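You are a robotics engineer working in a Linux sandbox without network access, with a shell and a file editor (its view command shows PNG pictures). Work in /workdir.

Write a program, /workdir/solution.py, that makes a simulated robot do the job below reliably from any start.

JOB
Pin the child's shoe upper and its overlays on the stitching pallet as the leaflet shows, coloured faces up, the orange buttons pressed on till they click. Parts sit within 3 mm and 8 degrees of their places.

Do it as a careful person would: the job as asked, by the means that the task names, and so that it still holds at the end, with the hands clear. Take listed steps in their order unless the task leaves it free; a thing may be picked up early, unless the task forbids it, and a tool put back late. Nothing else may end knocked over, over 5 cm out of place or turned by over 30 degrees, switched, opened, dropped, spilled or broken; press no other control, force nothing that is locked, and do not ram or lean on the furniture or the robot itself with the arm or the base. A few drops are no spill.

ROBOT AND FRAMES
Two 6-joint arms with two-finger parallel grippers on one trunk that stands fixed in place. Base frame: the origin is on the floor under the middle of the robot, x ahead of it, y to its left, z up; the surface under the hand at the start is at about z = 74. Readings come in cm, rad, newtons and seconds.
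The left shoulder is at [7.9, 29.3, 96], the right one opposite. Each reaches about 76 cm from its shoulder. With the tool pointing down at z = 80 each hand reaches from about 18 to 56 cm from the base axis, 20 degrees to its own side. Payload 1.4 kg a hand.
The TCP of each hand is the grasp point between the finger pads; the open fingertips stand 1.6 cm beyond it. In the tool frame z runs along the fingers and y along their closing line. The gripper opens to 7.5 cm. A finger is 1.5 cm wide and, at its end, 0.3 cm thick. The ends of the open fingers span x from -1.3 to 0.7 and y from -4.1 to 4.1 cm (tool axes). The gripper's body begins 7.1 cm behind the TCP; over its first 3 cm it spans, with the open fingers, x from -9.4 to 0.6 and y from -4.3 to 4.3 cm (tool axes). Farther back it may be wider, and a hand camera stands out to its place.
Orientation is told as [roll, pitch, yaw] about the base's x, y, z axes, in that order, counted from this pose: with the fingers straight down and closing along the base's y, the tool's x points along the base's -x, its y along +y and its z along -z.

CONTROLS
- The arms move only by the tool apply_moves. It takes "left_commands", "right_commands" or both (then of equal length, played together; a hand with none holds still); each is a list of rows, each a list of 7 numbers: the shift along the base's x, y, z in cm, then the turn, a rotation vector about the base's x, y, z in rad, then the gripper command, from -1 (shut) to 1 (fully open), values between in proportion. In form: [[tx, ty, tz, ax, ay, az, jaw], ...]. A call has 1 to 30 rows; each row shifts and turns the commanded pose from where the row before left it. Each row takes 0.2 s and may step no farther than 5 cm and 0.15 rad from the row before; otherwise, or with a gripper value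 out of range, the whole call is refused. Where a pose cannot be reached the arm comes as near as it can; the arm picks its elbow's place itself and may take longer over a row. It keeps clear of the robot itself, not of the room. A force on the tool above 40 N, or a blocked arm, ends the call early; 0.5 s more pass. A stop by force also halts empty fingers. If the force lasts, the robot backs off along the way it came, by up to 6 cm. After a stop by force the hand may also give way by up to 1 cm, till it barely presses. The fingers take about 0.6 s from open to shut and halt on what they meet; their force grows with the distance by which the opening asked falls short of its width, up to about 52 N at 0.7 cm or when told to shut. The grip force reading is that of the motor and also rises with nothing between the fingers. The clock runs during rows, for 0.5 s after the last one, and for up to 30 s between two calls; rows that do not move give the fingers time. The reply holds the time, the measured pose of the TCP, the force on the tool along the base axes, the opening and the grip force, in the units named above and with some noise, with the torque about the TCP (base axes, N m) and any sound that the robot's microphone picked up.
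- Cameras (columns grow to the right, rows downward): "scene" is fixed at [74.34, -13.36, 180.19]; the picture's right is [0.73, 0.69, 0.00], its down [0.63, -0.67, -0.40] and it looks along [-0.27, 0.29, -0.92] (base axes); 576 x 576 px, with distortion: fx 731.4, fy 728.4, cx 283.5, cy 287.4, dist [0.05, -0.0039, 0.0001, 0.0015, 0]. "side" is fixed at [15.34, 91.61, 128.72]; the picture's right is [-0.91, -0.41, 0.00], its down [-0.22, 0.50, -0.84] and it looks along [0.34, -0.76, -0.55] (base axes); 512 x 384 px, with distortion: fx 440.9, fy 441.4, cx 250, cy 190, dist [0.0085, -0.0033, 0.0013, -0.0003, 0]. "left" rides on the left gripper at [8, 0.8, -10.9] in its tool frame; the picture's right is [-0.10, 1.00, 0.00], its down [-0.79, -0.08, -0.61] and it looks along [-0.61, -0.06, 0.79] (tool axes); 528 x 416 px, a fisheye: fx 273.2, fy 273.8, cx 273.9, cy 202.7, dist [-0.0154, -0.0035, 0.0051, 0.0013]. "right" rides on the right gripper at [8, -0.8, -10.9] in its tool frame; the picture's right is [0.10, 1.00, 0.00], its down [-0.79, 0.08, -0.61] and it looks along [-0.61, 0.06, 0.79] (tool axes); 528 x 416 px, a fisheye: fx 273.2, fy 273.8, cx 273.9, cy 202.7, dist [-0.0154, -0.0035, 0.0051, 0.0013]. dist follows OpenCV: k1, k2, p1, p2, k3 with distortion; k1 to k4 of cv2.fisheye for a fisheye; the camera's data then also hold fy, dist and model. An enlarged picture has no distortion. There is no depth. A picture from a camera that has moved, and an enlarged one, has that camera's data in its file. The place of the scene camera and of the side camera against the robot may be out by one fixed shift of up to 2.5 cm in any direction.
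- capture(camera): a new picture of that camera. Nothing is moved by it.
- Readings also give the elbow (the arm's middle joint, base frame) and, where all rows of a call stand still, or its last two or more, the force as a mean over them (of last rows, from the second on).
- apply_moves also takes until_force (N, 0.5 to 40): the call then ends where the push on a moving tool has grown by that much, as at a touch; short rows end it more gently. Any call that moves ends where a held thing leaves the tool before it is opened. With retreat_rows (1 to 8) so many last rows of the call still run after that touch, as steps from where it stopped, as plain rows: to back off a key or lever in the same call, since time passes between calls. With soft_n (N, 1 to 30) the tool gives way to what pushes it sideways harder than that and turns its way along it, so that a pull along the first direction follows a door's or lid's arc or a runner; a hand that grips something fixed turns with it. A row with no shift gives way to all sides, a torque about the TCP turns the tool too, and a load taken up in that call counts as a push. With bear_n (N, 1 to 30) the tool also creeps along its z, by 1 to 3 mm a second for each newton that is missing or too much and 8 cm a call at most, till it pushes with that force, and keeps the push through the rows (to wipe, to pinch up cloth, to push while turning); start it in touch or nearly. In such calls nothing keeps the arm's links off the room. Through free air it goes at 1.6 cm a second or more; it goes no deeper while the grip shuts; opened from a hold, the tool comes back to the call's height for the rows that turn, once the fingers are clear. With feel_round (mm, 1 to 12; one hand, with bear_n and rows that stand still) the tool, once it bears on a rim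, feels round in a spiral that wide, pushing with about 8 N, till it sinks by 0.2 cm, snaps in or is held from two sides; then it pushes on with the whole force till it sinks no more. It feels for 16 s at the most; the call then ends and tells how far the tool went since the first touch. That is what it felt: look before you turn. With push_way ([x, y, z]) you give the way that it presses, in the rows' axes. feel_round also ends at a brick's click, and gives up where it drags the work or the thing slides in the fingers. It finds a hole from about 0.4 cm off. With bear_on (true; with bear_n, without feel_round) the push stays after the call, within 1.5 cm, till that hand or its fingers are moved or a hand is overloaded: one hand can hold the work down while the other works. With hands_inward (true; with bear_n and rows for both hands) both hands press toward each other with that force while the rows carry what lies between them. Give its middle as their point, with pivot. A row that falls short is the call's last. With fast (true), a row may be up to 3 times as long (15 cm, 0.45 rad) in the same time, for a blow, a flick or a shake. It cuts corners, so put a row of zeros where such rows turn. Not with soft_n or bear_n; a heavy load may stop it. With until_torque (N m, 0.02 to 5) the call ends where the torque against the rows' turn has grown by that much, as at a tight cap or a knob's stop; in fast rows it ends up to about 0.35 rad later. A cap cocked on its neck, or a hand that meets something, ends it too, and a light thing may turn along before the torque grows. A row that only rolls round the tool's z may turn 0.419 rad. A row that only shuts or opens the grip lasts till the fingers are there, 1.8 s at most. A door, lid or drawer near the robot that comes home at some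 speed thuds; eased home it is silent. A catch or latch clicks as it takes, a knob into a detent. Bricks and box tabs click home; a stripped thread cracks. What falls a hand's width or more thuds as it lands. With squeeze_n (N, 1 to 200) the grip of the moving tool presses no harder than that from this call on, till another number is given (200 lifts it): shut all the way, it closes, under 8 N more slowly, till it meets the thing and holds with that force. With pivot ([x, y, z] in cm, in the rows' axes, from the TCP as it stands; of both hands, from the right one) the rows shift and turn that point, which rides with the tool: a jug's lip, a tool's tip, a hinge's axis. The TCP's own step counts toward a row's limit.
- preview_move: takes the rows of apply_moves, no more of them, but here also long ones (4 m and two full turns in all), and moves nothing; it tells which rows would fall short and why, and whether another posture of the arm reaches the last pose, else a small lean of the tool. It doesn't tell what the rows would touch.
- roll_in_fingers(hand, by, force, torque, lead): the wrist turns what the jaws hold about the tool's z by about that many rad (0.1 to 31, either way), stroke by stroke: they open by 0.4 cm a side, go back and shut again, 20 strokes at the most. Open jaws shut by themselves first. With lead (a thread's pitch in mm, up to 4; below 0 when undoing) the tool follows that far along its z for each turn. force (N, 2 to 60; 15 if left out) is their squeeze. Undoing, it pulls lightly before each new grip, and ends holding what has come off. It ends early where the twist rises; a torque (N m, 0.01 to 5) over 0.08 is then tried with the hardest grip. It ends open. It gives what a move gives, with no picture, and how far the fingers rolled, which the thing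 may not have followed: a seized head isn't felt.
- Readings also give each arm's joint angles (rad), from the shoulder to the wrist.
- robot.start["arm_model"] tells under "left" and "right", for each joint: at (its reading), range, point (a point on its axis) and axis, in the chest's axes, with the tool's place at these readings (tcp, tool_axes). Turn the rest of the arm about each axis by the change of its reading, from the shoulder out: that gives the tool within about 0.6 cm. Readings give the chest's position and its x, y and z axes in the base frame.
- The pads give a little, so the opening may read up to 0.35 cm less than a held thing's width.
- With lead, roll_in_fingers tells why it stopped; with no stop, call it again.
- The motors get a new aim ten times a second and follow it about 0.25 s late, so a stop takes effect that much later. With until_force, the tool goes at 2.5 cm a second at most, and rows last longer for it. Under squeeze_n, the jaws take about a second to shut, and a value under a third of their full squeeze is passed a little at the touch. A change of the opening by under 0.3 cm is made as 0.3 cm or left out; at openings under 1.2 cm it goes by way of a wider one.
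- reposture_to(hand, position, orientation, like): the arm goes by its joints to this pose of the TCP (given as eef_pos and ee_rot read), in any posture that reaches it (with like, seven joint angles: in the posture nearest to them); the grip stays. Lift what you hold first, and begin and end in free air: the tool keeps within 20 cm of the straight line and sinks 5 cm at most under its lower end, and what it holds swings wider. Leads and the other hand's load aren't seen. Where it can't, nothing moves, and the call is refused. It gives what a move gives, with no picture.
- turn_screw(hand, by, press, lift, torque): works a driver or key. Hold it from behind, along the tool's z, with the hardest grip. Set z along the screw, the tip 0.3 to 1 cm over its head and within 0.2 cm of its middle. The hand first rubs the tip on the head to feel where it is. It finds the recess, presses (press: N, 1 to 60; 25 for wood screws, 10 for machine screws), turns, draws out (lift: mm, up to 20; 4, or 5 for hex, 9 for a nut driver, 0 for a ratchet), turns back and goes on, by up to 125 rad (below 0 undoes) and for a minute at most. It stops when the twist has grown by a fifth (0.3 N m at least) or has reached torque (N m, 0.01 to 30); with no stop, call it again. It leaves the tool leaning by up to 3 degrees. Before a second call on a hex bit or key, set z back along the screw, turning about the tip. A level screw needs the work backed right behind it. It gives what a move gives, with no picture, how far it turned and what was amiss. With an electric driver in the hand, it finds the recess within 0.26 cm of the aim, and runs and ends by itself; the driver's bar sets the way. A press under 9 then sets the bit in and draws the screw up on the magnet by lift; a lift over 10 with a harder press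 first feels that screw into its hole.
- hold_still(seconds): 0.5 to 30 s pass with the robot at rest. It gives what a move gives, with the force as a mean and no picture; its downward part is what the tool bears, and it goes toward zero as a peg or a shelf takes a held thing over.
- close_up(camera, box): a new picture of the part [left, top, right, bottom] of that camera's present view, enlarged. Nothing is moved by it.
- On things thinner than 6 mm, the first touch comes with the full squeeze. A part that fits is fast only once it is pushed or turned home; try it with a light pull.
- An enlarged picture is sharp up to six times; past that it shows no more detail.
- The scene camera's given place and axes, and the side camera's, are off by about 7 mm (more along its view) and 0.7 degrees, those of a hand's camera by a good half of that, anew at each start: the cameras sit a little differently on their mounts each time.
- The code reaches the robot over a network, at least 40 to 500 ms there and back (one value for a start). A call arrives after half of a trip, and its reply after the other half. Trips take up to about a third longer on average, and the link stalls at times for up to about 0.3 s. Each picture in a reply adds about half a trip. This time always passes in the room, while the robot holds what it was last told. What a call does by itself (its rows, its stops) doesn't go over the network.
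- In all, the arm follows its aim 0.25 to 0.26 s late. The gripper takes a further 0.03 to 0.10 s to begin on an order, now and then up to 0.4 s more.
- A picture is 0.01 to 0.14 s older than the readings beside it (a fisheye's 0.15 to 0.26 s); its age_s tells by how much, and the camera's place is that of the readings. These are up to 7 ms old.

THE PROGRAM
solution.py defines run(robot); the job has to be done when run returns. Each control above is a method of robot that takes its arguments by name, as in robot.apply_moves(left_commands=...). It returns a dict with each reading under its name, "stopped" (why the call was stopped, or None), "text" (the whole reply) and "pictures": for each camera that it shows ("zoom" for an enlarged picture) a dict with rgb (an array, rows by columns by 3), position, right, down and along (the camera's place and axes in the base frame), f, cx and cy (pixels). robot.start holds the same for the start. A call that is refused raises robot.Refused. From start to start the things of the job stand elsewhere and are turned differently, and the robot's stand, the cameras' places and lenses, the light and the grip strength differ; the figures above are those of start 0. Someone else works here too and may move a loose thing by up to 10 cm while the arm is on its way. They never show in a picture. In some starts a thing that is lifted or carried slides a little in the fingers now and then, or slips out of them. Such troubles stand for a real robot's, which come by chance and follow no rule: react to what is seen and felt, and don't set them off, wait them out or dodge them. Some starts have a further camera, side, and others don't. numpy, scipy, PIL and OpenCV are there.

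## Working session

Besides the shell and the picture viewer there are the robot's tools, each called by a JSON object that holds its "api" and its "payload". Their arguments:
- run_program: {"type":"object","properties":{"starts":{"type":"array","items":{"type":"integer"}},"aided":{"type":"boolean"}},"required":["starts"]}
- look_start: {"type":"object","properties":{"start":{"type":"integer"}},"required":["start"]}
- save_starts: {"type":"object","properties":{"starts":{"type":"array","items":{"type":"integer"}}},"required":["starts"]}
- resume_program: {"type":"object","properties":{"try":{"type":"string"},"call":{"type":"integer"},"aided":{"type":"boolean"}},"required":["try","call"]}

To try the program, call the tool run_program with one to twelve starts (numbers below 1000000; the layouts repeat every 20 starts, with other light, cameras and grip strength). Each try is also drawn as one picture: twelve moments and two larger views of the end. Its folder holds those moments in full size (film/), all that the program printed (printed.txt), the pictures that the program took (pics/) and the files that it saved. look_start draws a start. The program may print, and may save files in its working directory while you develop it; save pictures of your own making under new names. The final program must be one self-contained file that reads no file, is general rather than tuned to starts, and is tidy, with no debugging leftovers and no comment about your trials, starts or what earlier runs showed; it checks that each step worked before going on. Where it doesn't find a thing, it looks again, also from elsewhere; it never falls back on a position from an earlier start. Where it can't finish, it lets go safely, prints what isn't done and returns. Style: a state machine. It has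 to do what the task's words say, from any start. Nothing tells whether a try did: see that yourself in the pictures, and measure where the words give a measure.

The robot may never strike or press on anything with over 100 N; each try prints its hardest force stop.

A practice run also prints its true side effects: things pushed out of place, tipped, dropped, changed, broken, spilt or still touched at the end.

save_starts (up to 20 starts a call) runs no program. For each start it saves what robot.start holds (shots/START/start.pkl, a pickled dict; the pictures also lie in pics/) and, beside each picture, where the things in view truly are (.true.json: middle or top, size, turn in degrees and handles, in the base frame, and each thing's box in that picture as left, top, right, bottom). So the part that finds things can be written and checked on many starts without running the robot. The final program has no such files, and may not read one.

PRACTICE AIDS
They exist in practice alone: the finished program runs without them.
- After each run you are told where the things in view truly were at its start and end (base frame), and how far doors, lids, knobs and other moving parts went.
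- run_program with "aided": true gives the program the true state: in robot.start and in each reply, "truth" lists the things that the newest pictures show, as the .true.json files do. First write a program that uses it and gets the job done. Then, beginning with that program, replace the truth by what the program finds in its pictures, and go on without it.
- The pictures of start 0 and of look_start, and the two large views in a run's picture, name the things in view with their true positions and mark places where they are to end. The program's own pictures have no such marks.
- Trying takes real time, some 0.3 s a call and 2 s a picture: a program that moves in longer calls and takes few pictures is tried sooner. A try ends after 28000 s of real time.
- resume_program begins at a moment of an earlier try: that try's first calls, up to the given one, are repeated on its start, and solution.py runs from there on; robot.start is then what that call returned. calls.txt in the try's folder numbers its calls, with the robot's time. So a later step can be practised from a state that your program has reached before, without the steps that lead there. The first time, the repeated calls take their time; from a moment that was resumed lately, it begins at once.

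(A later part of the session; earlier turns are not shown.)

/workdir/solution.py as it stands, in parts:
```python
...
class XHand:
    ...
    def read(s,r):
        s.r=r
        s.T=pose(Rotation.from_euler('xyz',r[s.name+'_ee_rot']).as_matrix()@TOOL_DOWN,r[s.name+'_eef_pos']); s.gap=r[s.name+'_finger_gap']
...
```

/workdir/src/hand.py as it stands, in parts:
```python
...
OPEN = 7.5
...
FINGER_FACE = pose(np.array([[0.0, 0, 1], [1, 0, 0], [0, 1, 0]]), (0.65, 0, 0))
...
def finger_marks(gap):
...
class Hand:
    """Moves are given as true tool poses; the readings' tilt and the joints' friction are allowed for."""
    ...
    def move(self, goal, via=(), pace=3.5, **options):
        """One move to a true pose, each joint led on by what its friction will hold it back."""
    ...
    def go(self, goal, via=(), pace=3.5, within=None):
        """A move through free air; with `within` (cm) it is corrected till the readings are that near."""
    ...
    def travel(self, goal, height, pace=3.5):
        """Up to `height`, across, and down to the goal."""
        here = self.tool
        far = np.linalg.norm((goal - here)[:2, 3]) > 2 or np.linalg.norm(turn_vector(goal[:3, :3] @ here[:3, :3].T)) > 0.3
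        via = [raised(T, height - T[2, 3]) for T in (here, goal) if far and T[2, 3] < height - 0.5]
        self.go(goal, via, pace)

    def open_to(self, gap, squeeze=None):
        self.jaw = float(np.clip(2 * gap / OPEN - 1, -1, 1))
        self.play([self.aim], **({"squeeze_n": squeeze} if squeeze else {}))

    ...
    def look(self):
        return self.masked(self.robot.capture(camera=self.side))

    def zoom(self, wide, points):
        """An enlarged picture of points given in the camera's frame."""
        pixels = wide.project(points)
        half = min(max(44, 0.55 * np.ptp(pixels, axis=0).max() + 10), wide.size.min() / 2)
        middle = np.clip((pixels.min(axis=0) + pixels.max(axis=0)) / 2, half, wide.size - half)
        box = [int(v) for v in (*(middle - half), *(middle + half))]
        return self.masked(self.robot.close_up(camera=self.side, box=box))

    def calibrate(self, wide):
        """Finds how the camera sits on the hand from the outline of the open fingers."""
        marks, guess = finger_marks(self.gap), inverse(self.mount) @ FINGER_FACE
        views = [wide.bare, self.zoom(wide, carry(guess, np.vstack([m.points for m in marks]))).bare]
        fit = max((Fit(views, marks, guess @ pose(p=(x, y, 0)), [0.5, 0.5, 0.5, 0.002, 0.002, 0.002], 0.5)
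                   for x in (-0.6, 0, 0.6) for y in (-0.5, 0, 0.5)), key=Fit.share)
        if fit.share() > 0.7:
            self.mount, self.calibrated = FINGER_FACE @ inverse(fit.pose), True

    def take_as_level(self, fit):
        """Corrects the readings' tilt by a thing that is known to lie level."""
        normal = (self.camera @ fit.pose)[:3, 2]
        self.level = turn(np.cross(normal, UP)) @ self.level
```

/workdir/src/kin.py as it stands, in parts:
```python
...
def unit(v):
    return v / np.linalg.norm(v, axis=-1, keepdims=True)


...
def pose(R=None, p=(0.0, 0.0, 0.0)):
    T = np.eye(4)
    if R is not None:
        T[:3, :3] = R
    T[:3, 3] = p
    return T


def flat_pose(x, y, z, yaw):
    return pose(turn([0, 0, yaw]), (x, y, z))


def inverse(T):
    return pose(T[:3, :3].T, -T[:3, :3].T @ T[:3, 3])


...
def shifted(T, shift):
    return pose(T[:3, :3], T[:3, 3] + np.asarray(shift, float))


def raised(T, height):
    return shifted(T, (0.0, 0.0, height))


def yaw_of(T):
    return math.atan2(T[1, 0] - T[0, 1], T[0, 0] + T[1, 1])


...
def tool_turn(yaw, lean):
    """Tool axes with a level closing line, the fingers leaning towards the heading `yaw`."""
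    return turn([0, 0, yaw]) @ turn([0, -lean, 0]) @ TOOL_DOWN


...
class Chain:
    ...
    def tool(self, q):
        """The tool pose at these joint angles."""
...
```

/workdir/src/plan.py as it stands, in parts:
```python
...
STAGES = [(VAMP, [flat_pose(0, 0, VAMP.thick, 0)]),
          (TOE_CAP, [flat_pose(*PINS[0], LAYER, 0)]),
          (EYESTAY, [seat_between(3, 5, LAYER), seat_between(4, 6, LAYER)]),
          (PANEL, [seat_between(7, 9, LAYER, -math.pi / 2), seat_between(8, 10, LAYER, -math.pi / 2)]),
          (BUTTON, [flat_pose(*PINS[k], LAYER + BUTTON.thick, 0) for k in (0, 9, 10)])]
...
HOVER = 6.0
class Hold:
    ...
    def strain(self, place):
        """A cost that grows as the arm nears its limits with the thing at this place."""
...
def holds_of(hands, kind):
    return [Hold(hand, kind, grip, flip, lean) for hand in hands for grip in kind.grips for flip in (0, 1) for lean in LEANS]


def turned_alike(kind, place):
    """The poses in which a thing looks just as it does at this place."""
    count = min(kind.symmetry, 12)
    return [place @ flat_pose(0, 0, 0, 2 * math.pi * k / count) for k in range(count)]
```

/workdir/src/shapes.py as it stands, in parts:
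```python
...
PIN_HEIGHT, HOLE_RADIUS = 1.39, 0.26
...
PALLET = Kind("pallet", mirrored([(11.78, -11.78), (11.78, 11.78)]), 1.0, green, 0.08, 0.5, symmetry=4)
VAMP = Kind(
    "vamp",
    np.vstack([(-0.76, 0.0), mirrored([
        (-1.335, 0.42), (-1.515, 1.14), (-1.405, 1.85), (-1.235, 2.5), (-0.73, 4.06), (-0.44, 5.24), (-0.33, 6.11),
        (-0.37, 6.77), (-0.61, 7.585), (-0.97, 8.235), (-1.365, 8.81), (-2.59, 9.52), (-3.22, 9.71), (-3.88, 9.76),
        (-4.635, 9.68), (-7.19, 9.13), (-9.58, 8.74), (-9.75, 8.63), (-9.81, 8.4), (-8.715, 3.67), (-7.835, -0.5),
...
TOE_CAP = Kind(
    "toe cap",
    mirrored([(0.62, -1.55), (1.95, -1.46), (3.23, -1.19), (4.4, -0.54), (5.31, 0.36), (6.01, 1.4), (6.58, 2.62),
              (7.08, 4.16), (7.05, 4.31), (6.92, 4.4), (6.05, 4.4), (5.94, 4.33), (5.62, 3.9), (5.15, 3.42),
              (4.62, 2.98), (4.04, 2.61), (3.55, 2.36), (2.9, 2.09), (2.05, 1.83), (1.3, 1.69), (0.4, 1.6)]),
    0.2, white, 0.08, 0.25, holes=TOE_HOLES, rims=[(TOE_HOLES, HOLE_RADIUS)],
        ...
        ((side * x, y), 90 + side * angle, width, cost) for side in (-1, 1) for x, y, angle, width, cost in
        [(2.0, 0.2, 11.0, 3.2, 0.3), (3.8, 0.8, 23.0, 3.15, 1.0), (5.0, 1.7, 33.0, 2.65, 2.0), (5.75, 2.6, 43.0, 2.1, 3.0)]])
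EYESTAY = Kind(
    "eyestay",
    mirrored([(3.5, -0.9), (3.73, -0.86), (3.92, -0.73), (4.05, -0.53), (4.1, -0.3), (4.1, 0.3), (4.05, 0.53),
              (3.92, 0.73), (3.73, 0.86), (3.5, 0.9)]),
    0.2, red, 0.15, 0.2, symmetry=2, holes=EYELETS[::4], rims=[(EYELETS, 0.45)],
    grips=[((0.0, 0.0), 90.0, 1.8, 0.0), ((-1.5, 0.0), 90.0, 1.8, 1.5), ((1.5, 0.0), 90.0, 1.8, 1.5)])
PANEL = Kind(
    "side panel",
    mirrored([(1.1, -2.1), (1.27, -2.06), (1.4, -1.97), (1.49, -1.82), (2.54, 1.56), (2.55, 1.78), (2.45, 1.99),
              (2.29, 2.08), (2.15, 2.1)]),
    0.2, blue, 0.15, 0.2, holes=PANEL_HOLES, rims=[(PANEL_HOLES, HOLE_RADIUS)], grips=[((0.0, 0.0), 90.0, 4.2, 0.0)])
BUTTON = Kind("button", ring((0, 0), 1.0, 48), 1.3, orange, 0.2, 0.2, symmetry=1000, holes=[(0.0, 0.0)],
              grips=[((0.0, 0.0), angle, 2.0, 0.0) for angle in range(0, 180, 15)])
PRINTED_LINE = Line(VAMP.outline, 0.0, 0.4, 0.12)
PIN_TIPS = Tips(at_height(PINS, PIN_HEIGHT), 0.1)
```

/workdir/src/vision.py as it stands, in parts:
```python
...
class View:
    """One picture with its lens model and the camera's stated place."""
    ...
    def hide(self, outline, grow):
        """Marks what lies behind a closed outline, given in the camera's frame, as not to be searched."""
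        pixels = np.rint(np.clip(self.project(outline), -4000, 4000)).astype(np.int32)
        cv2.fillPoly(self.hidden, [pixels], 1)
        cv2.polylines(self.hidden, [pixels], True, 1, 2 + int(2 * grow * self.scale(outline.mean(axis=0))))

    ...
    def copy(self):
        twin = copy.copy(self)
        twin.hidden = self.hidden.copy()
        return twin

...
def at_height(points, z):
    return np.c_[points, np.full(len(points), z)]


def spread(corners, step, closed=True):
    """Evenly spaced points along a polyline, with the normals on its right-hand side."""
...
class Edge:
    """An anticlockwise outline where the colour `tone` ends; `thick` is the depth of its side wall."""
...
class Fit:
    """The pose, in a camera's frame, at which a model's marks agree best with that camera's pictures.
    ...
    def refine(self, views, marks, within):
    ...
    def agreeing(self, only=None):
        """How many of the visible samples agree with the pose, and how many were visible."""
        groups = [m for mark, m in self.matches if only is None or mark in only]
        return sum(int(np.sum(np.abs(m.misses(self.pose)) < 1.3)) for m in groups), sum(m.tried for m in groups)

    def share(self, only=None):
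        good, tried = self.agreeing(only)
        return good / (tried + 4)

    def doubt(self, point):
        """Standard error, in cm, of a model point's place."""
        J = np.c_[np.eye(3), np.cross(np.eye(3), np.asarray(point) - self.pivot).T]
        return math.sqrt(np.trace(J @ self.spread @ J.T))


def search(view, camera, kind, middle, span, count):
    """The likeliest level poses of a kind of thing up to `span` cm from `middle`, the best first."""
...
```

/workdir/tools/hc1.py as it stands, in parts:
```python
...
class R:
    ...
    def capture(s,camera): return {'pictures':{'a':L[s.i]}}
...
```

View /tmp/m.png

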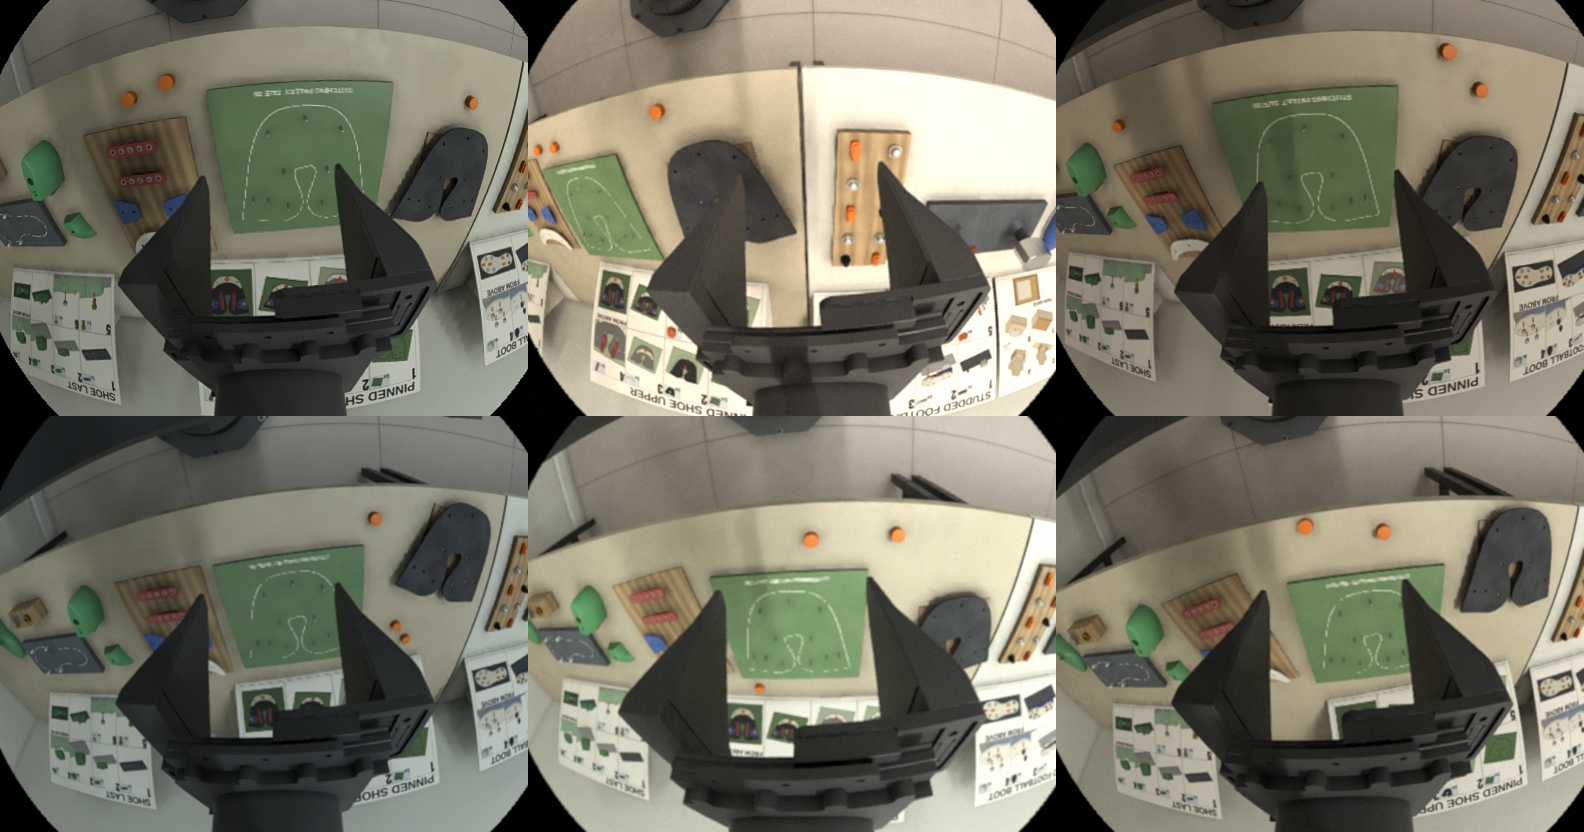

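```bash
cd /workdir && python3 - <<'E'
s=open('src/hand.py').read()
a=s.index("    def calibrate(");b=s.index("    def take_as_level")
s=s[:a]+'''    def calibrate(self, wide):
        """Finds how the camera sits on the hand from the outline of the open fingers."""
        marks, guess = finger_marks(self.gap), inverse(self.mount) @ FINGER_FACE
        slack = [1.0, 1.0, 1.0, 0.002, 0.002, 0.002]
        fit = max((Fit([wide.bare], marks, guess @ pose(p=shift), slack, 0.7)
                   for shift in itertools.product((-0.8, 0, 0.8), (-0.8, 0.8), (-0.8, 0.8))), key=Fit.share)
        close = self.zoom(wide, carry(fit.pose, np.vstack([m.points for m in marks])))
        fit.refine([wide.bare, close.bare], marks, 0.1)
        if fit.share() > 0.8:
            self.mount, self.calibrated = FINGER_FACE @ inverse(fit.pose), True

'''+s[b:]
open('src/hand.py','w').write(s)
s=open('src/shapes.py').read()
s=s.replace("""[(2.0, 0.2, 11.0, 3.2, 0.3), (3.8, 0.8, 23.0, 3.15, 1.0), (5.0, 1.7, 33.0, 2.65, 2.0), (5.75, 2.6, 43.0, 2.1, 3.0)]])""",
"""[(2.0, 0.2, 11.0, 3.2, 0.3), (3.8, 0.8, 23.0, 3.15, 1.0), (5.0, 1.7, 33.0, 2.65, 2.0),
         (5.75, 2.6, 43.0, 2.1, 3.0), (6.0, 3.2, 68.0, 1.9, 4.0)]])""")
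open('src/shapes.py','w').write(s)
E
cat > src/job.py <<'E'


# ---------------------------------------------------------------- the job

TABLE = 74.0
TOP = {PALLET: 1.0, VAMP: 2.1, TOE_CAP: 1.8, EYESTAY: 1.8, PANEL: 1.8, BUTTON: 1.3}
LOOSE = [0.7, 0.7, 0.7, 0.05, 0.05, 0.1]
VAMP_ON_PALLET = Edge(VAMP.outline, VAMP.thick, VAMP.thick, dark, 0.6, VAMP.contrast)


def apart(a, b):
    return np.linalg.norm((a - b)[:2, 3])


def nearest_alike(kind, place, like):
    if kind is BUTTON:
        return place @ flat_pose(0, 0, 0, yaw_of(inverse(place) @ like))
    return min(turned_alike(kind, place), key=lambda T: abs(yaw_of(inverse(T) @ like)))


class Job:
    def __init__(self, robot):
        self.robot = robot
        self.hands = [Hand(robot, side) for side in ("left", "right")]
        self.parked = set()
        self.table, self.scene_shift = TABLE, np.zeros(3)
        self.pallet, self.loose = None, {}
        self.pinned = []
        self.holds = {kind: holds_of(self.hands, kind) for kind, _ in STAGES}

    def run(self):
        state = self.survey
        while state:
            say(state.__name__)
            state = state()

    def park(self, hand):
        if hand not in self.parked:
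            heading = math.copysign(1.45, hand.chain.base[1])
            spot = hand.chain.base + 27 * np.array([math.cos(heading), math.sin(heading), 0])
            hand.go(pose(tool_turn(0.6 * heading, 0), (*spot[:2], self.table + 23)),
                    [raised(hand.tool, self.table + 14 - hand.tool[2, 3])] if hand.tool[2, 3] < self.table + 13 else [], 4.5)
            self.parked.add(hand)

    def use(self, hand):
        for other in self.hands:
            if other is not hand:
                self.park(other)
        self.parked.discard(hand)
        self.hand = hand

    def candidates(self, view, camera, kind, middle, span, count, least=0.6):
        fits = [Fit([view], kind.marks, inverse(camera) @ T, LOOSE, 0.7) for T in search(view, camera, kind, middle, span, count)]
        kept = []
        for fit in sorted(fits, key=Fit.share, reverse=True):
            if fit.share() > least and all(np.linalg.norm((fit.pose - k.pose)[:3, 3]) > 2.6 or kind is BUTTON for k in kept):
                kept.append(fit)
        return kept

    def survey(self):
        for hand in self.hands:
            self.park(hand)
        view = View(self.robot.capture(camera="scene")["pictures"]["scene"])
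        camera = shifted(view.place, self.scene_shift)
        for kind, count in [(PALLET, 1)] + [(kind, len(seats)) for kind, seats in STAGES]:
            middle = (46, 10, self.table + TOP[kind])
            fits = [Fit([view], kind.marks, inverse(camera) @ T, [0.5, 0.5, 0.02, 0.002, 0.002, 0.1], 0.7)
                    for T in search(view, camera, kind, middle, (26, 48), count + (3 if kind is BUTTON else 0))]
            fits = sorted(fits, key=Fit.share, reverse=True)[:count]
            self.loose[kind] = [camera @ fit.pose for fit in fits]
            say(kind.name, [(T[:2, 3].round(1), round(f.share(), 2)) for T, f in zip(self.loose[kind], fits)])
        self.pallet = self.loose.pop(PALLET)[0]
        return self.study

    def find_pallet(self, views):
        hand = self.hand
        inner = VAMP_ON_PALLET if self.pinned else PRINTED_LINE
        fit = Fit(views[:1], PALLET.marks, inverse(hand.camera) @ self.pallet, LOOSE, 1.0)
        if fit.share() < 0.6:
            found = self.candidates(views[0], hand.camera, PALLET, self.pallet[:3, 3], 14, 3, 0.5)
            if not found:
                return None
            fit = found[0]
        best = max((Fit(views[:1], [inner], T, [0.2, 0.2, 0.2, 0.005, 0.005, 0.01], 0.3) for T in turned_alike(PALLET, fit.pose)), key=Fit.share)
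        marks = [PALLET.edge, PIN_TIPS] + ([] if self.pinned else [PRINTED_LINE])
        fit = Fit(views, marks, best.guess, [0.3, 0.3, 0.3, 0.02, 0.02, 0.02], 0.2)
        hand.take_as_level(fit)
        self.pallet = hand.camera @ fit.pose
        say(" pallet", self.pallet[:3, 3], "inner %.2f" % best.share(), [fit.agreeing([m]) for m in marks], "doubt %.3f" % fit.doubt((0, 0, 1)), fit=fit)
        return fit

    def study(self):
        hand = self.hands[0]
        self.use(hand)
        rough = self.pallet
        out = (rough[:3, 3] - hand.chain.base) * [1, 1, 0]
        spot = hand.chain.base + unit(out) * min(np.linalg.norm(out), 46)
        hand.go(pose(tool_turn(math.atan2(out[1], out[0]), 0.1), (*spot[:2], self.table + 12)), pace=4.5)
        hand.calibrate(hand.look())
        say(" mount", hand.calibrated, hand.mount[:3, 3])
        self.find_pallet([hand.look()])
        shift = (self.pallet - rough)[:3, 3]
        self.scene_shift = self.scene_shift + shift
        self.table = self.pallet[2, 3] - PALLET.thick
        self.loose = {kind: [shifted(T, shift) for T in places] for kind, places in self.loose.items()}
        return self.plan

    def plan(self):
        for kind, seats in STAGES:
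            free = [seat for seat in seats if not any(seat is taken for taken in self.pinned)]
            if not free:
                continue
            options = []
            for k, place in enumerate(self.loose[kind]):
                for hold in self.holds[kind]:
                    cost = hold.cost + hold.strain(place)
                    if cost < math.inf:
                        options += [(cost + hold.strain(self.pallet @ T), k, hold, seat, T) for seat in free for T in turned_alike(kind, seat)]
            cost, k, self.hold, self.seat, self.target = min(options, key=lambda o: o[0], default=(math.inf, 0, 0, 0, 0))
            if cost == math.inf:
                say("skip", kind.name)
                self.pinned.append(free[0])
                return self.plan
            self.kind, self.place = kind, self.loose[kind].pop(k)
            say(kind.name, self.hold.hand.side, "lean", self.hold.lean, "cost %.1f" % cost, self.hold.tool[:2, 3])
            return self.reach
        return self.finish

    def outline(self, T, margin=0.0):
        points = spread(self.kind.outline, 0.3)[0]
        return carry(T, at_height(points, 0)), carry(T, at_height(points, -self.kind.thick))

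    def track(self, guess, within=0.5, slack=LOOSE):
        hand, kind = self.hand, self.kind
        wide = hand.look()
        fit = Fit([wide], kind.marks, inverse(hand.camera) @ guess, slack, within)
        views = [wide, hand.zoom(wide, np.vstack(self.outline(fit.pose)))]
        fit.refine(views, kind.marks, 0.15)
        T = hand.camera @ fit.pose
        say(" part", T[:3, 3], "tilt", np.degrees(T[:2, 2]).round(1), "moved", (T - guess)[:3, 3], [fit.agreeing([m]) for m in kind.marks], "doubt %.3f" % fit.doubt((0, 0, 0)), fit=fit)
        return fit, views

    def reach(self):
        hand, kind = self.hold.hand, self.kind
        self.use(hand)
        hand.jaw = 1.0
        hand.travel(raised(self.place @ self.hold.tool, HOVER), self.table + 11, 4.5)
        wide = hand.look()
        if not hand.calibrated:
            hand.calibrate(wide)
            say(" mount", hand.calibrated, hand.mount[:3, 3])
            wide = hand.look()
        found = self.candidates(wide, hand.camera, kind, self.place[:3, 3], 13, 4)
        if not found:
            say("not found")
            return self.finish
        place = min((hand.camera @ fit.pose for fit in found), key=lambda T: apart(T, self.place))
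        say(" found off", (place - self.place)[:3, 3])
        self.place = nearest_alike(kind, place, self.place)
        return self.pinch

    def pinch(self):
        hand, hold = self.hand, self.hold
        hand.jaw = min(1.0, 2 * (hold.width + 1.6) / OPEN - 1)
        for _ in range(3):
            hand.go(raised(self.place @ hold.tool, hold.dip + 0.7), within=0.15)
            fit, _ = self.track(self.place)
            self.place = nearest_alike(self.kind, hand.camera @ fit.pose, self.place)
            if apart(self.place @ hold.tool, hand.tool) < 0.3:
                break
        hand.go(self.place @ hold.tool, pace=0.6, within=0.08)
        say(" at grip", (hand.tool - self.place @ hold.tool)[:3, 3], hand.reply[hand.side + "_force"])
        self.held = inverse(hand.tool) @ self.place
        hand.open_to(0, squeeze=20)
        say(" gap", hand.gap, hand.reply[hand.side + "_finger_force"], "width", hold.width)
        hand.go(raised(hand.tool, 3), pace=1.0)
        fit, _ = self.track(hand.tool @ self.held, 0.7, [0.5, 0.5, 0.5, 0.15, 0.15, 0.2])
        self.held = hand.mount @ fit.pose
        if fit.share() < 0.5:
            say("not held")
            return self.finish
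        return self.carry

    def above_seat(self, height):
        """The tool pose that has the held thing's underside this far above the pins' tips."""
        seat = self.pallet @ self.target
        if self.kind is BUTTON:
            seat = nearest_alike(BUTTON, seat, seat @ self.hold.tool @ self.held)
        return raised(seat, PIN_HEIGHT + self.kind.thick + height - self.target[2, 3]) @ inverse(self.held)

    def watch(self):
        hand = self.hand
        fit, views = self.track(hand.tool @ self.held, 0.4, [0.3, 0.3, 0.3, 0.1, 0.1, 0.1])
        self.held = hand.mount @ fit.pose
        views = [view.copy() for view in views]
        for view in views:
            for outline in self.outline(fit.pose):
                view.hide(outline, 0.08)
        self.find_pallet(views)
        return self.offsets(hand.tool @ self.held)

    def offsets(self, place):
        holes = at_height(self.kind.holes, -self.kind.thick)
        now = carry(inverse(self.pallet) @ place, holes)
        miss = (now - carry(self.target, holes))[:, :2]
        say(" miss", miss[np.argmax(np.linalg.norm(miss, axis=1))], "mean", miss.mean(axis=0), "z", now[:, 2].min().round(2), now[:, 2].max().round(2))
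        return np.linalg.norm(miss, axis=1).max(), now[:, 2]

    def carry(self):
        self.hand.travel(self.above_seat(2.5), self.table + 9, 2.5)
        return self.align

    def align(self):
        hand = self.hand
        for _ in range(8):
            miss, heights = self.watch()
            if miss < 0.07 and heights.min() < PIN_HEIGHT + 0.45:
                break
            hand.go(self.above_seat(0.25 if heights.min() < PIN_HEIGHT + 1.5 else 0.8), pace=1.0, within=0.04)
        return self.lower

    def lower(self):
        hand = self.hand
        hand.move(self.above_seat(-0.55), pace=0.3)
        say(" force", hand.reply[hand.side + "_force"], hand.reply["stopped"], (hand.tool - self.above_seat(-0.55))[:3, 3])
        miss, heights = self.watch()
        if self.kind is BUTTON:
            for depth in (-0.9, -1.3, -1.7):
                hand.move(self.above_seat(depth), pace=0.3)
                say(" press", depth, hand.reply[hand.side + "_force"], (hand.tool - self.above_seat(0))[:3, 3], [l for l in hand.reply["text"].split("\n") if "ound" in l or "click" in l], hand.reply["stopped"])
            hand.move(self.above_seat(-0.6), pace=0.5)
        return self.release

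    def release(self):
        hand = self.hand
        hand.open_to(self.hold.width + 0.8)
        hand.go(raised(hand.tool, 3), pace=1.5)
        fit, views = self.track(self.pallet @ self.target)
        self.pinned.append(self.seat)
        self.find_pallet(views)
        self.offsets(hand.camera @ fit.pose)
        return self.plan

    def finish(self):
        for hand in self.hands:
            self.park(hand)


def run(robot):
    Job(robot).run()
E
cat > src/dev.py <<'E'


import pickle, time, traceback
np.set_printoptions(precision=2, suppress=True, linewidth=200)
DEV = {"log": [], "t": 0.0, "lines": [], "hook": None}
def say(*a, fit=None):
    line = "%3d %5.1f " % (len(DEV["log"]), DEV["t"]) + " ".join(str(x) for x in a)
    DEV["lines"].append(line)
    if DEV["hook"]: DEV["hook"](line, fit)
class Recorder:
    def __init__(s, robot):
        s._r = robot; s.Refused = robot.Refused; s.start = robot.start
        DEV["start"] = s._pack(robot.start)
    def _pack(s, r):
        r = dict(r)
        r["pictures"] = {k: dict(p, rgb=cv2.imencode(".png", p["rgb"])[1]) for k, p in r.get("pictures", {}).items()}
        return r
    def __getattr__(s, name):
        def call(**k):
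            r = getattr(s._r, name)(**k)
            DEV["t"] = r.get("t", DEV["t"]); DEV["log"].append((name, k, s._pack(r)))
            return r
        return call
_run = run
def run(robot):
    try:
        _run(Recorder(robot))
    except Exception:
        traceback.print_exc(); say(traceback.format_exc())
    finally:
        pickle.dump((DEV["start"], DEV["log"]), open("rec.pkl", "wb"))
        open("trace.txt", "w").write("\n".join(DEV["lines"]) + "\n")
E
cat > tools/build.sh <<'E'
#!/bin/bash
cd /workdir; cat src/kin.py src/vision.py src/shapes.py src/hand.py src/plan.py src/job.py src/dev.py "$@" > solution.py; python3 -m py_compile solution.py && python3 -c "exec(open('solution.py').read())"
E
chmod +x tools/build.sh; tools/build.sh; df -h /workdir | tail -1
```

```text
/dev/vda        252G  1.9G   80G   3% /
```

{"api": "run_program", "payload": {"starts": [9,4], "aided": true}}

```text
start 9: the program ran to its end; ended at 556 s after 556 calls; force stops 0; side effects: none; picture: runs/007_start9/film.png
truly, at the start (base frame, cm): stitching pallet middle [44.0, 6.0, 75.2], turned -89.0 degrees; mesh vamp middle [41.2, 31.0, 75.9], turned -83.0 degrees; toe cap middle [49.4, -19.1, 75.7], turned -87.0 degrees; eyestay middle [36.1, -19.7, 75.7], turned 3.0 degrees; side panel middle [41.6, -15.1, 75.7], turned 93.0 degrees; eyestay middle [31.1, -19.9, 75.7], turned 3.0 degrees; side panel middle [42.0, -23.9, 75.7], turned -87.0 degrees; clamp button middle [55.7, 21.4, 74.6], turned -13.0 degrees; clamp button middle [26.8, 21.8, 74.6], turned -107.0 degrees; clamp button middle [28.7, -4.7, 74.6], turned -115.0 degrees; overlay board middle [40.6, -19.5, 74.8], turned -87.0 degrees; last heel middle [35.5, -34.0, 77.0], turned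 -98.0 degrees; instep block middle [49.3, -34.1, 75.3], turned -84.0 degrees; vamp rest middle [40.7, 31.0, 74.8], turned -83.0 degrees; last thimble middle [33.0, -51.2, 77.3], turned -90.0 degrees; parts block middle [33.0, -54.0, 76.1], turned -90.0 degrees
truly, at the end (base frame, cm): stitching pallet middle [44.0, 6.0, 75.2], turned -89.0 degrees; mesh vamp middle [44.5, 6.1, 75.2], turned -89.0 degrees; toe cap middle [38.2, 6.0, 75.5], turned -89.0 degrees; eyestay middle [47.2, 3.2, 75.5], turned -85.0 degrees; side panel middle [49.4, 12.6, 76.3], turned 100.0 degrees; eyestay middle [47.3, 8.8, 75.5], turned 87.0 degrees; side panel middle [48.9, -0.5, 75.5], turned -97.0 degrees; clamp button middle [48.7, -1.6, 76.4], turned -42.0 degrees; clamp button middle [48.9, 13.4, 77.3], turned -18.0 degrees; clamp button middle [33.7, 6.4, 75.7], turned -112.0 degrees; thumb screw middle [33.0, -56.8, 77.3], turned -90.0 degrees; last thimble middle [33.0, -51.2, 77.3], turned -90.0 degrees; parts block middle [33.0, -54.0, 76.1], turned -90.0 degrees; last heel middle [35.5, -34.0, 77.0], turned -98.0 degrees; stud block middle [42.5, 56.0, 74.7], turned -90.0 degrees; last forepart middle [40.5, -74.3, 76.2], turned -86.0 degrees

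start 4: the program ran to its end; ended at 387 s after 276 calls; force stops 1, the hardest at 40 N; side effects: pallet stay0 is still touched; pallet stay1 is still touched; picture: runs/007_start4/film.png
truly, at the start (base frame, cm): stitching pallet middle [45.4, 12.2, 75.2], turned -92.0 degrees; mesh vamp middle [50.7, 38.4, 75.9], turned -83.0 degrees; toe cap middle [54.9, -13.0, 75.7], turned -86.0 degrees; eyestay middle [41.7, -14.0, 75.7], turned 4.0 degrees; side panel middle [47.0, -9.2, 75.7], turned 94.0 degrees; eyestay middle [36.7, -14.4, 75.7], turned 4.0 degrees; side panel middle [47.7, -18.0, 75.7], turned -86.0 degrees; clamp button middle [35.1, 32.7, 74.6], turned 22.0 degrees; clamp button middle [31.1, 27.5, 74.6], turned -60.0 degrees; clamp button middle [29.8, 8.7, 74.6], turned 81.0 degrees; last heel middle [35.5, -29.0, 77.0], turned -98.0 degrees; overlay board middle [46.2, -13.7, 74.8], turned -86.0 degrees; instep block middle [49.3, -29.1, 75.3], turned -84.0 degrees; last thimble middle [33.0, -46.2, 77.3], turned -90.0 degrees; parts block middle [33.0, -49.0, 76.1], turned -90.0 degrees; thumb screw middle [33.0, -51.8, 77.3], turned -90.0 degrees
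truly, at the end (base frame, cm): stitching pallet middle [45.4, 12.2, 75.2], turned -92.0 degrees; mesh vamp middle [37.9, 8.5, 76.2], turned -125.0 degrees; toe cap middle [35.2, 9.9, 76.5], turned -141.0 degrees; eyestay middle [28.6, -7.8, 76.5], turned -16.0 degrees; side panel middle [47.0, -9.2, 75.7], turned 94.0 degrees; eyestay middle [42.3, 33.4, 98.9], turned 2.0 degrees; side panel middle [47.6, -18.0, 75.7], turned -86.0 degrees; clamp button middle [35.1, 32.7, 74.6], turned 22.0 degrees; clamp button middle [31.1, 27.5, 74.6], turned -60.0 degrees; clamp button middle [29.8, 8.7, 74.6], turned 81.0 degrees; overlay board middle [46.1, -13.7, 74.8], turned -86.0 degrees; last heel middle [35.5, -29.0, 77.0], turned -98.0 degrees; vamp rest middle [50.2, 38.4, 74.8], turned -83.0 degrees; instep block middle [49.3, -29.1, 75.3], turned -84.0 degrees; cleat middle [42.5, 58.4, 75.7], turned -90.0 degrees; short stud middle [37.5, 58.4, 75.8], turned -90.0 degrees
Traceback (most recent call last):
  File "solution.py", line 1061, in run
    _run(Recorder(robot))
    ~~~~^^^^^^^^^^^^^^^^^
  File "solution.py", line 1034, in run
    Job(robot).run()
    ~~~~~~~~~~~~~~^^
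  File "solution.py", line 819, in run
    state = state()
  File "solution.py", line 1003, in align
    hand.go(self.above_seat(0.25 if heights.min() < PIN_HEIGHT + 1.5 else 0.8), pace=1.0, within=0.04)
    ~~~~~~~^^^^^^^^^^^^^^^^^^^^^^^^^^^^^^^^^^^^^^^^^^^^^^^^^^^^^^^^^^^^^^^^^^^^^^^^^^^^^^^^^^^^^^^^^^^
  File "solution.py", line 683, in go
    raise Blocked(self.reply["stopped"])
<run_path>.Blocked: stopped in row 13 (right hand): the force on the tool passed its limit at 40 N (the readings are from after the stop); the commanded pose is now the measured one
```

```bash
cd /workdir && wc -l runs/007_start9/trace.txt && head -75 runs/007_start9/trace.txt | cut -c1-170
```

```text
375 runs/007_start9/trace.txt
  0   0.0 survey
  3   7.1 pallet [(array([43.4,  5.5]), 0.65)]
  3   7.1 vamp [(array([40.2, 29.8]), 0.47)]
  3   7.1 toe cap [(array([ 47.3, -19.5]), 0.96)]
  3   7.1 eyestay [(array([ 30.5, -20.3]), 0.96), (array([ 35.5, -20. ]), 0.95)]
  3   7.1 side panel [(array([ 41.4, -24.1]), 0.96), (array([ 41. , -15.4]), 0.96)]
  3   7.1 button [(array([26.3, 21.3]), 0.96), (array([28.2, -5.1]), 0.87), (array([55. , 20.9]), 0.6)]
  3   7.1 study
  6  16.2  mount True [  8.06   0.11 -10.94]
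  7  16.2  pallet [43.77  5.86 75.2 ] inner 0.98 [(78, 78), (20, 22), (195, 195)] doubt 0.011
  7  16.2 plan
  7  16.2 vamp left lean 10 cost 1.2 [-4.5   0.04]
  7  16.2 reach
  9  20.6  found off [ 0.24  1.1  -0.27]
  9  20.6 pinch
 12  22.3  part [40.74 31.22 76.06] tilt [-0.8 -1.2] moved [-0.06  0.    0.04] [(166, 172)] doubt 0.008
 16  27.3  at grip [-0.26 -0.07 -0.07] [-0.3, -0.2, -0.2]
 17  28.8  gap 6.61 16.9 width 6.76
 20  30.3  part [40.65 31.15 79.13] tilt [-0.7 -1.2] moved [-0.33 -0.08 -0.09] [(148, 149)] doubt 0.010
 20  30.3 carry
 21  34.5 align
 23  34.5  part [43.73  5.8  79.51] tilt [0.2 0.1] moved [-0. -0.  0.] [(143, 149)] doubt 0.011
 23  34.5  pallet [43.85  5.66 75.17] inner 0.43 [(77, 77), (0, 0), (6, 6)] doubt 0.023
 23  34.5  miss [-0.13 -0.12] mean [-0.12 -0.11] z 3.88 4.05
 29  39.0  part [43.98  5.58 77.88] tilt [-0.2  0.2] moved [-0.  0. -0.] [(141, 149)] doubt 0.011
 29  39.0  pallet [43.81  5.63 75.22] inner 0.67 [(83, 83), (0, 0), (30, 30)] doubt 0.013
 29  39.0  miss [0.04 0.18] mean [0.04 0.17] z 2.23 2.26
 35  43.9  part [43.84  5.75 77.15] tilt [-0.1 -0. ] moved [ 0. -0.  0.] [(142, 149)] doubt 0.010
 35  43.9  pallet [43.87  5.7  75.2 ] inner 0.60 [(89, 89), (0, 0), (10, 11)] doubt 0.014
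 35  43.9  miss [-0.08 -0.07] mean [-0.06 -0.04] z 1.53 1.55
 41  48.2  part [43.84  5.67 77.12] tilt [ 0.1 -0.1] moved [0. 0. 0.] [(130, 149)] doubt 0.012
 41  48.2  pallet [43.8   5.58 75.2 ] inner 0.60 [(90, 90), (0, 0), (13, 13)] doubt 0.014
 41  48.2  miss [-0.1   0.05] mean [-0.09  0.04] z 1.5 1.53
 47  52.6  part [43.65  5.61 77.17] tilt [0. 0.] moved [ 0. -0. -0.] [(140, 149)] doubt 0.010
 47  52.6  pallet [43.81  5.59 75.21] inner 0.56 [(90, 90), (0, 0), (10, 10)] doubt 0.015
 47  52.6  miss [-0.01 -0.17] mean [-0.02 -0.16] z 1.55 1.56
 53  57.0  part [43.9   5.52 77.35] tilt [ 0.1 -0. ] moved [-0.    0.   -0.01] [(137, 149)] doubt 0.011
 53  57.0  pallet [43.79  5.63 75.18] inner 0.69 [(86, 86), (0, 0), (31, 31)] doubt 0.012
 53  57.0  miss [0.12 0.11] mean [0.11 0.11] z 1.77 1.78
 59  61.3  part [43.75  5.56 77.3 ] tilt [0.1 0. ] moved [ 0. -0.  0.] [(139, 149)] doubt 0.011
 59  61.3  pallet [43.79  5.58 75.21] inner 0.60 [(89, 89), (0, 0), (10, 10)] doubt 0.014
 59  61.3  miss [ 0.03 -0.05] mean [ 0.02 -0.05] z 1.67 1.7
 59  61.3 lower
 60  63.8  force [-0.2, -0.2, -0.2] None [-0.04  0.01 -0.04]
 62  63.8  part [43.78  5.59 76.42] tilt [ 0.1 -0.1] moved [ 0.01 -0.    0.01] [(143, 149)] doubt 0.011
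 62  63.8  pallet [43.82  5.62 75.16] inner 0.20 [(97, 97), (0, 0), (5, 12)] doubt 0.017
 62  63.8  miss [ 0.03 -0.04] mean [ 0.03 -0.04] z 0.84 0.88
 62  63.8 release
 66  66.7  part [43.79  5.6  75.58] tilt [-0.2  0. ] moved [-0.03 -0.02  0.02] [(180, 180)] doubt 0.010
 66  66.7  pallet [43.82  5.65 75.22] inner 0.96 [(113, 113), (42, 44)] doubt 0.007
 66  66.7  miss [ 0.06 -0.05] mean [ 0.05 -0.04] z -0.06 -0.03
 66  66.7 plan
 66  66.7 toe cap right lean 10 cost 1.6 [0.29 0.03]
 66  66.7 reach
 70  76.9  mount True [  8.43  -0.65 -11.28]
 71  76.9  found off [ 0.6   0.5  -0.02]
 71  76.9 pinch
 75  81.7  part [ 47.97 -18.69  75.92] tilt [-2.  -1.2] moved [-0.26  0.01 -0.05] [(174, 191), (34, 36)] doubt 0.013
 79  86.3  at grip [-0.04 -0.14 -0.12] [0.7, -0.1, -1.7]
 80  88.3  gap 3.11 15.7 width 3.17
 83  89.6  part [ 48.   -18.99  78.89] tilt [-2.3 -0.7] moved [-0.08 -0.25  0.09] [(102, 125), (25, 31)] doubt 0.016
 83  89.6 carry
 84  93.9 align
 86  93.9  part [36.45  5.49 79.09] tilt [ 0.3 -0.1] moved [ 0.    0.01 -0.01] [(121, 125), (26, 31)] doubt 0.014
 86  93.9  pallet [43.24  7.08 75.31] inner 0.95 [(88, 89), (24, 24)] doubt 0.010
 86  93.9  miss [1.58 0.36] mean [1.57 0.36] z 3.35 3.72
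 92  99.3  part [35.91  6.76 77.42] tilt [0.3 0.4] moved [ 0.   -0.    0.01] [(124, 125), (26, 30)] doubt 0.013
 92  99.3  pallet [43.24  7.03 75.33] inner 0.95 [(78, 79), (24, 24)] doubt 0.009
 92  99.3  miss [ 0.24 -0.17] mean [ 0.24 -0.14] z 1.85 1.94
 98 103.7  part [35.92  6.95 77.12] tilt [0.1 0.1] moved [-0.  0. -0.] [(124, 125), (25, 30)] doubt 0.013
 98 103.7  pallet [43.1   7.23 75.38] inner 0.95 [(62, 76), (16, 24)] doubt 0.013
 98 103.7  miss [0.2  0.01] mean [0.2  0.01] z 1.52 1.55
104 108.2  part [35.96  7.25 77.29] tilt [-0.1 -0.2] moved [0. 0. 0.] [(123, 125), (26, 30)] doubt 0.013
104 108.2  pallet [43.13  7.19 75.42] inner 0.94 [(76, 77), (24, 24)] doubt 0.009
104 108.2  miss [-0.14  0.03] mean [-0.14  0.02] z 1.66 1.69
```

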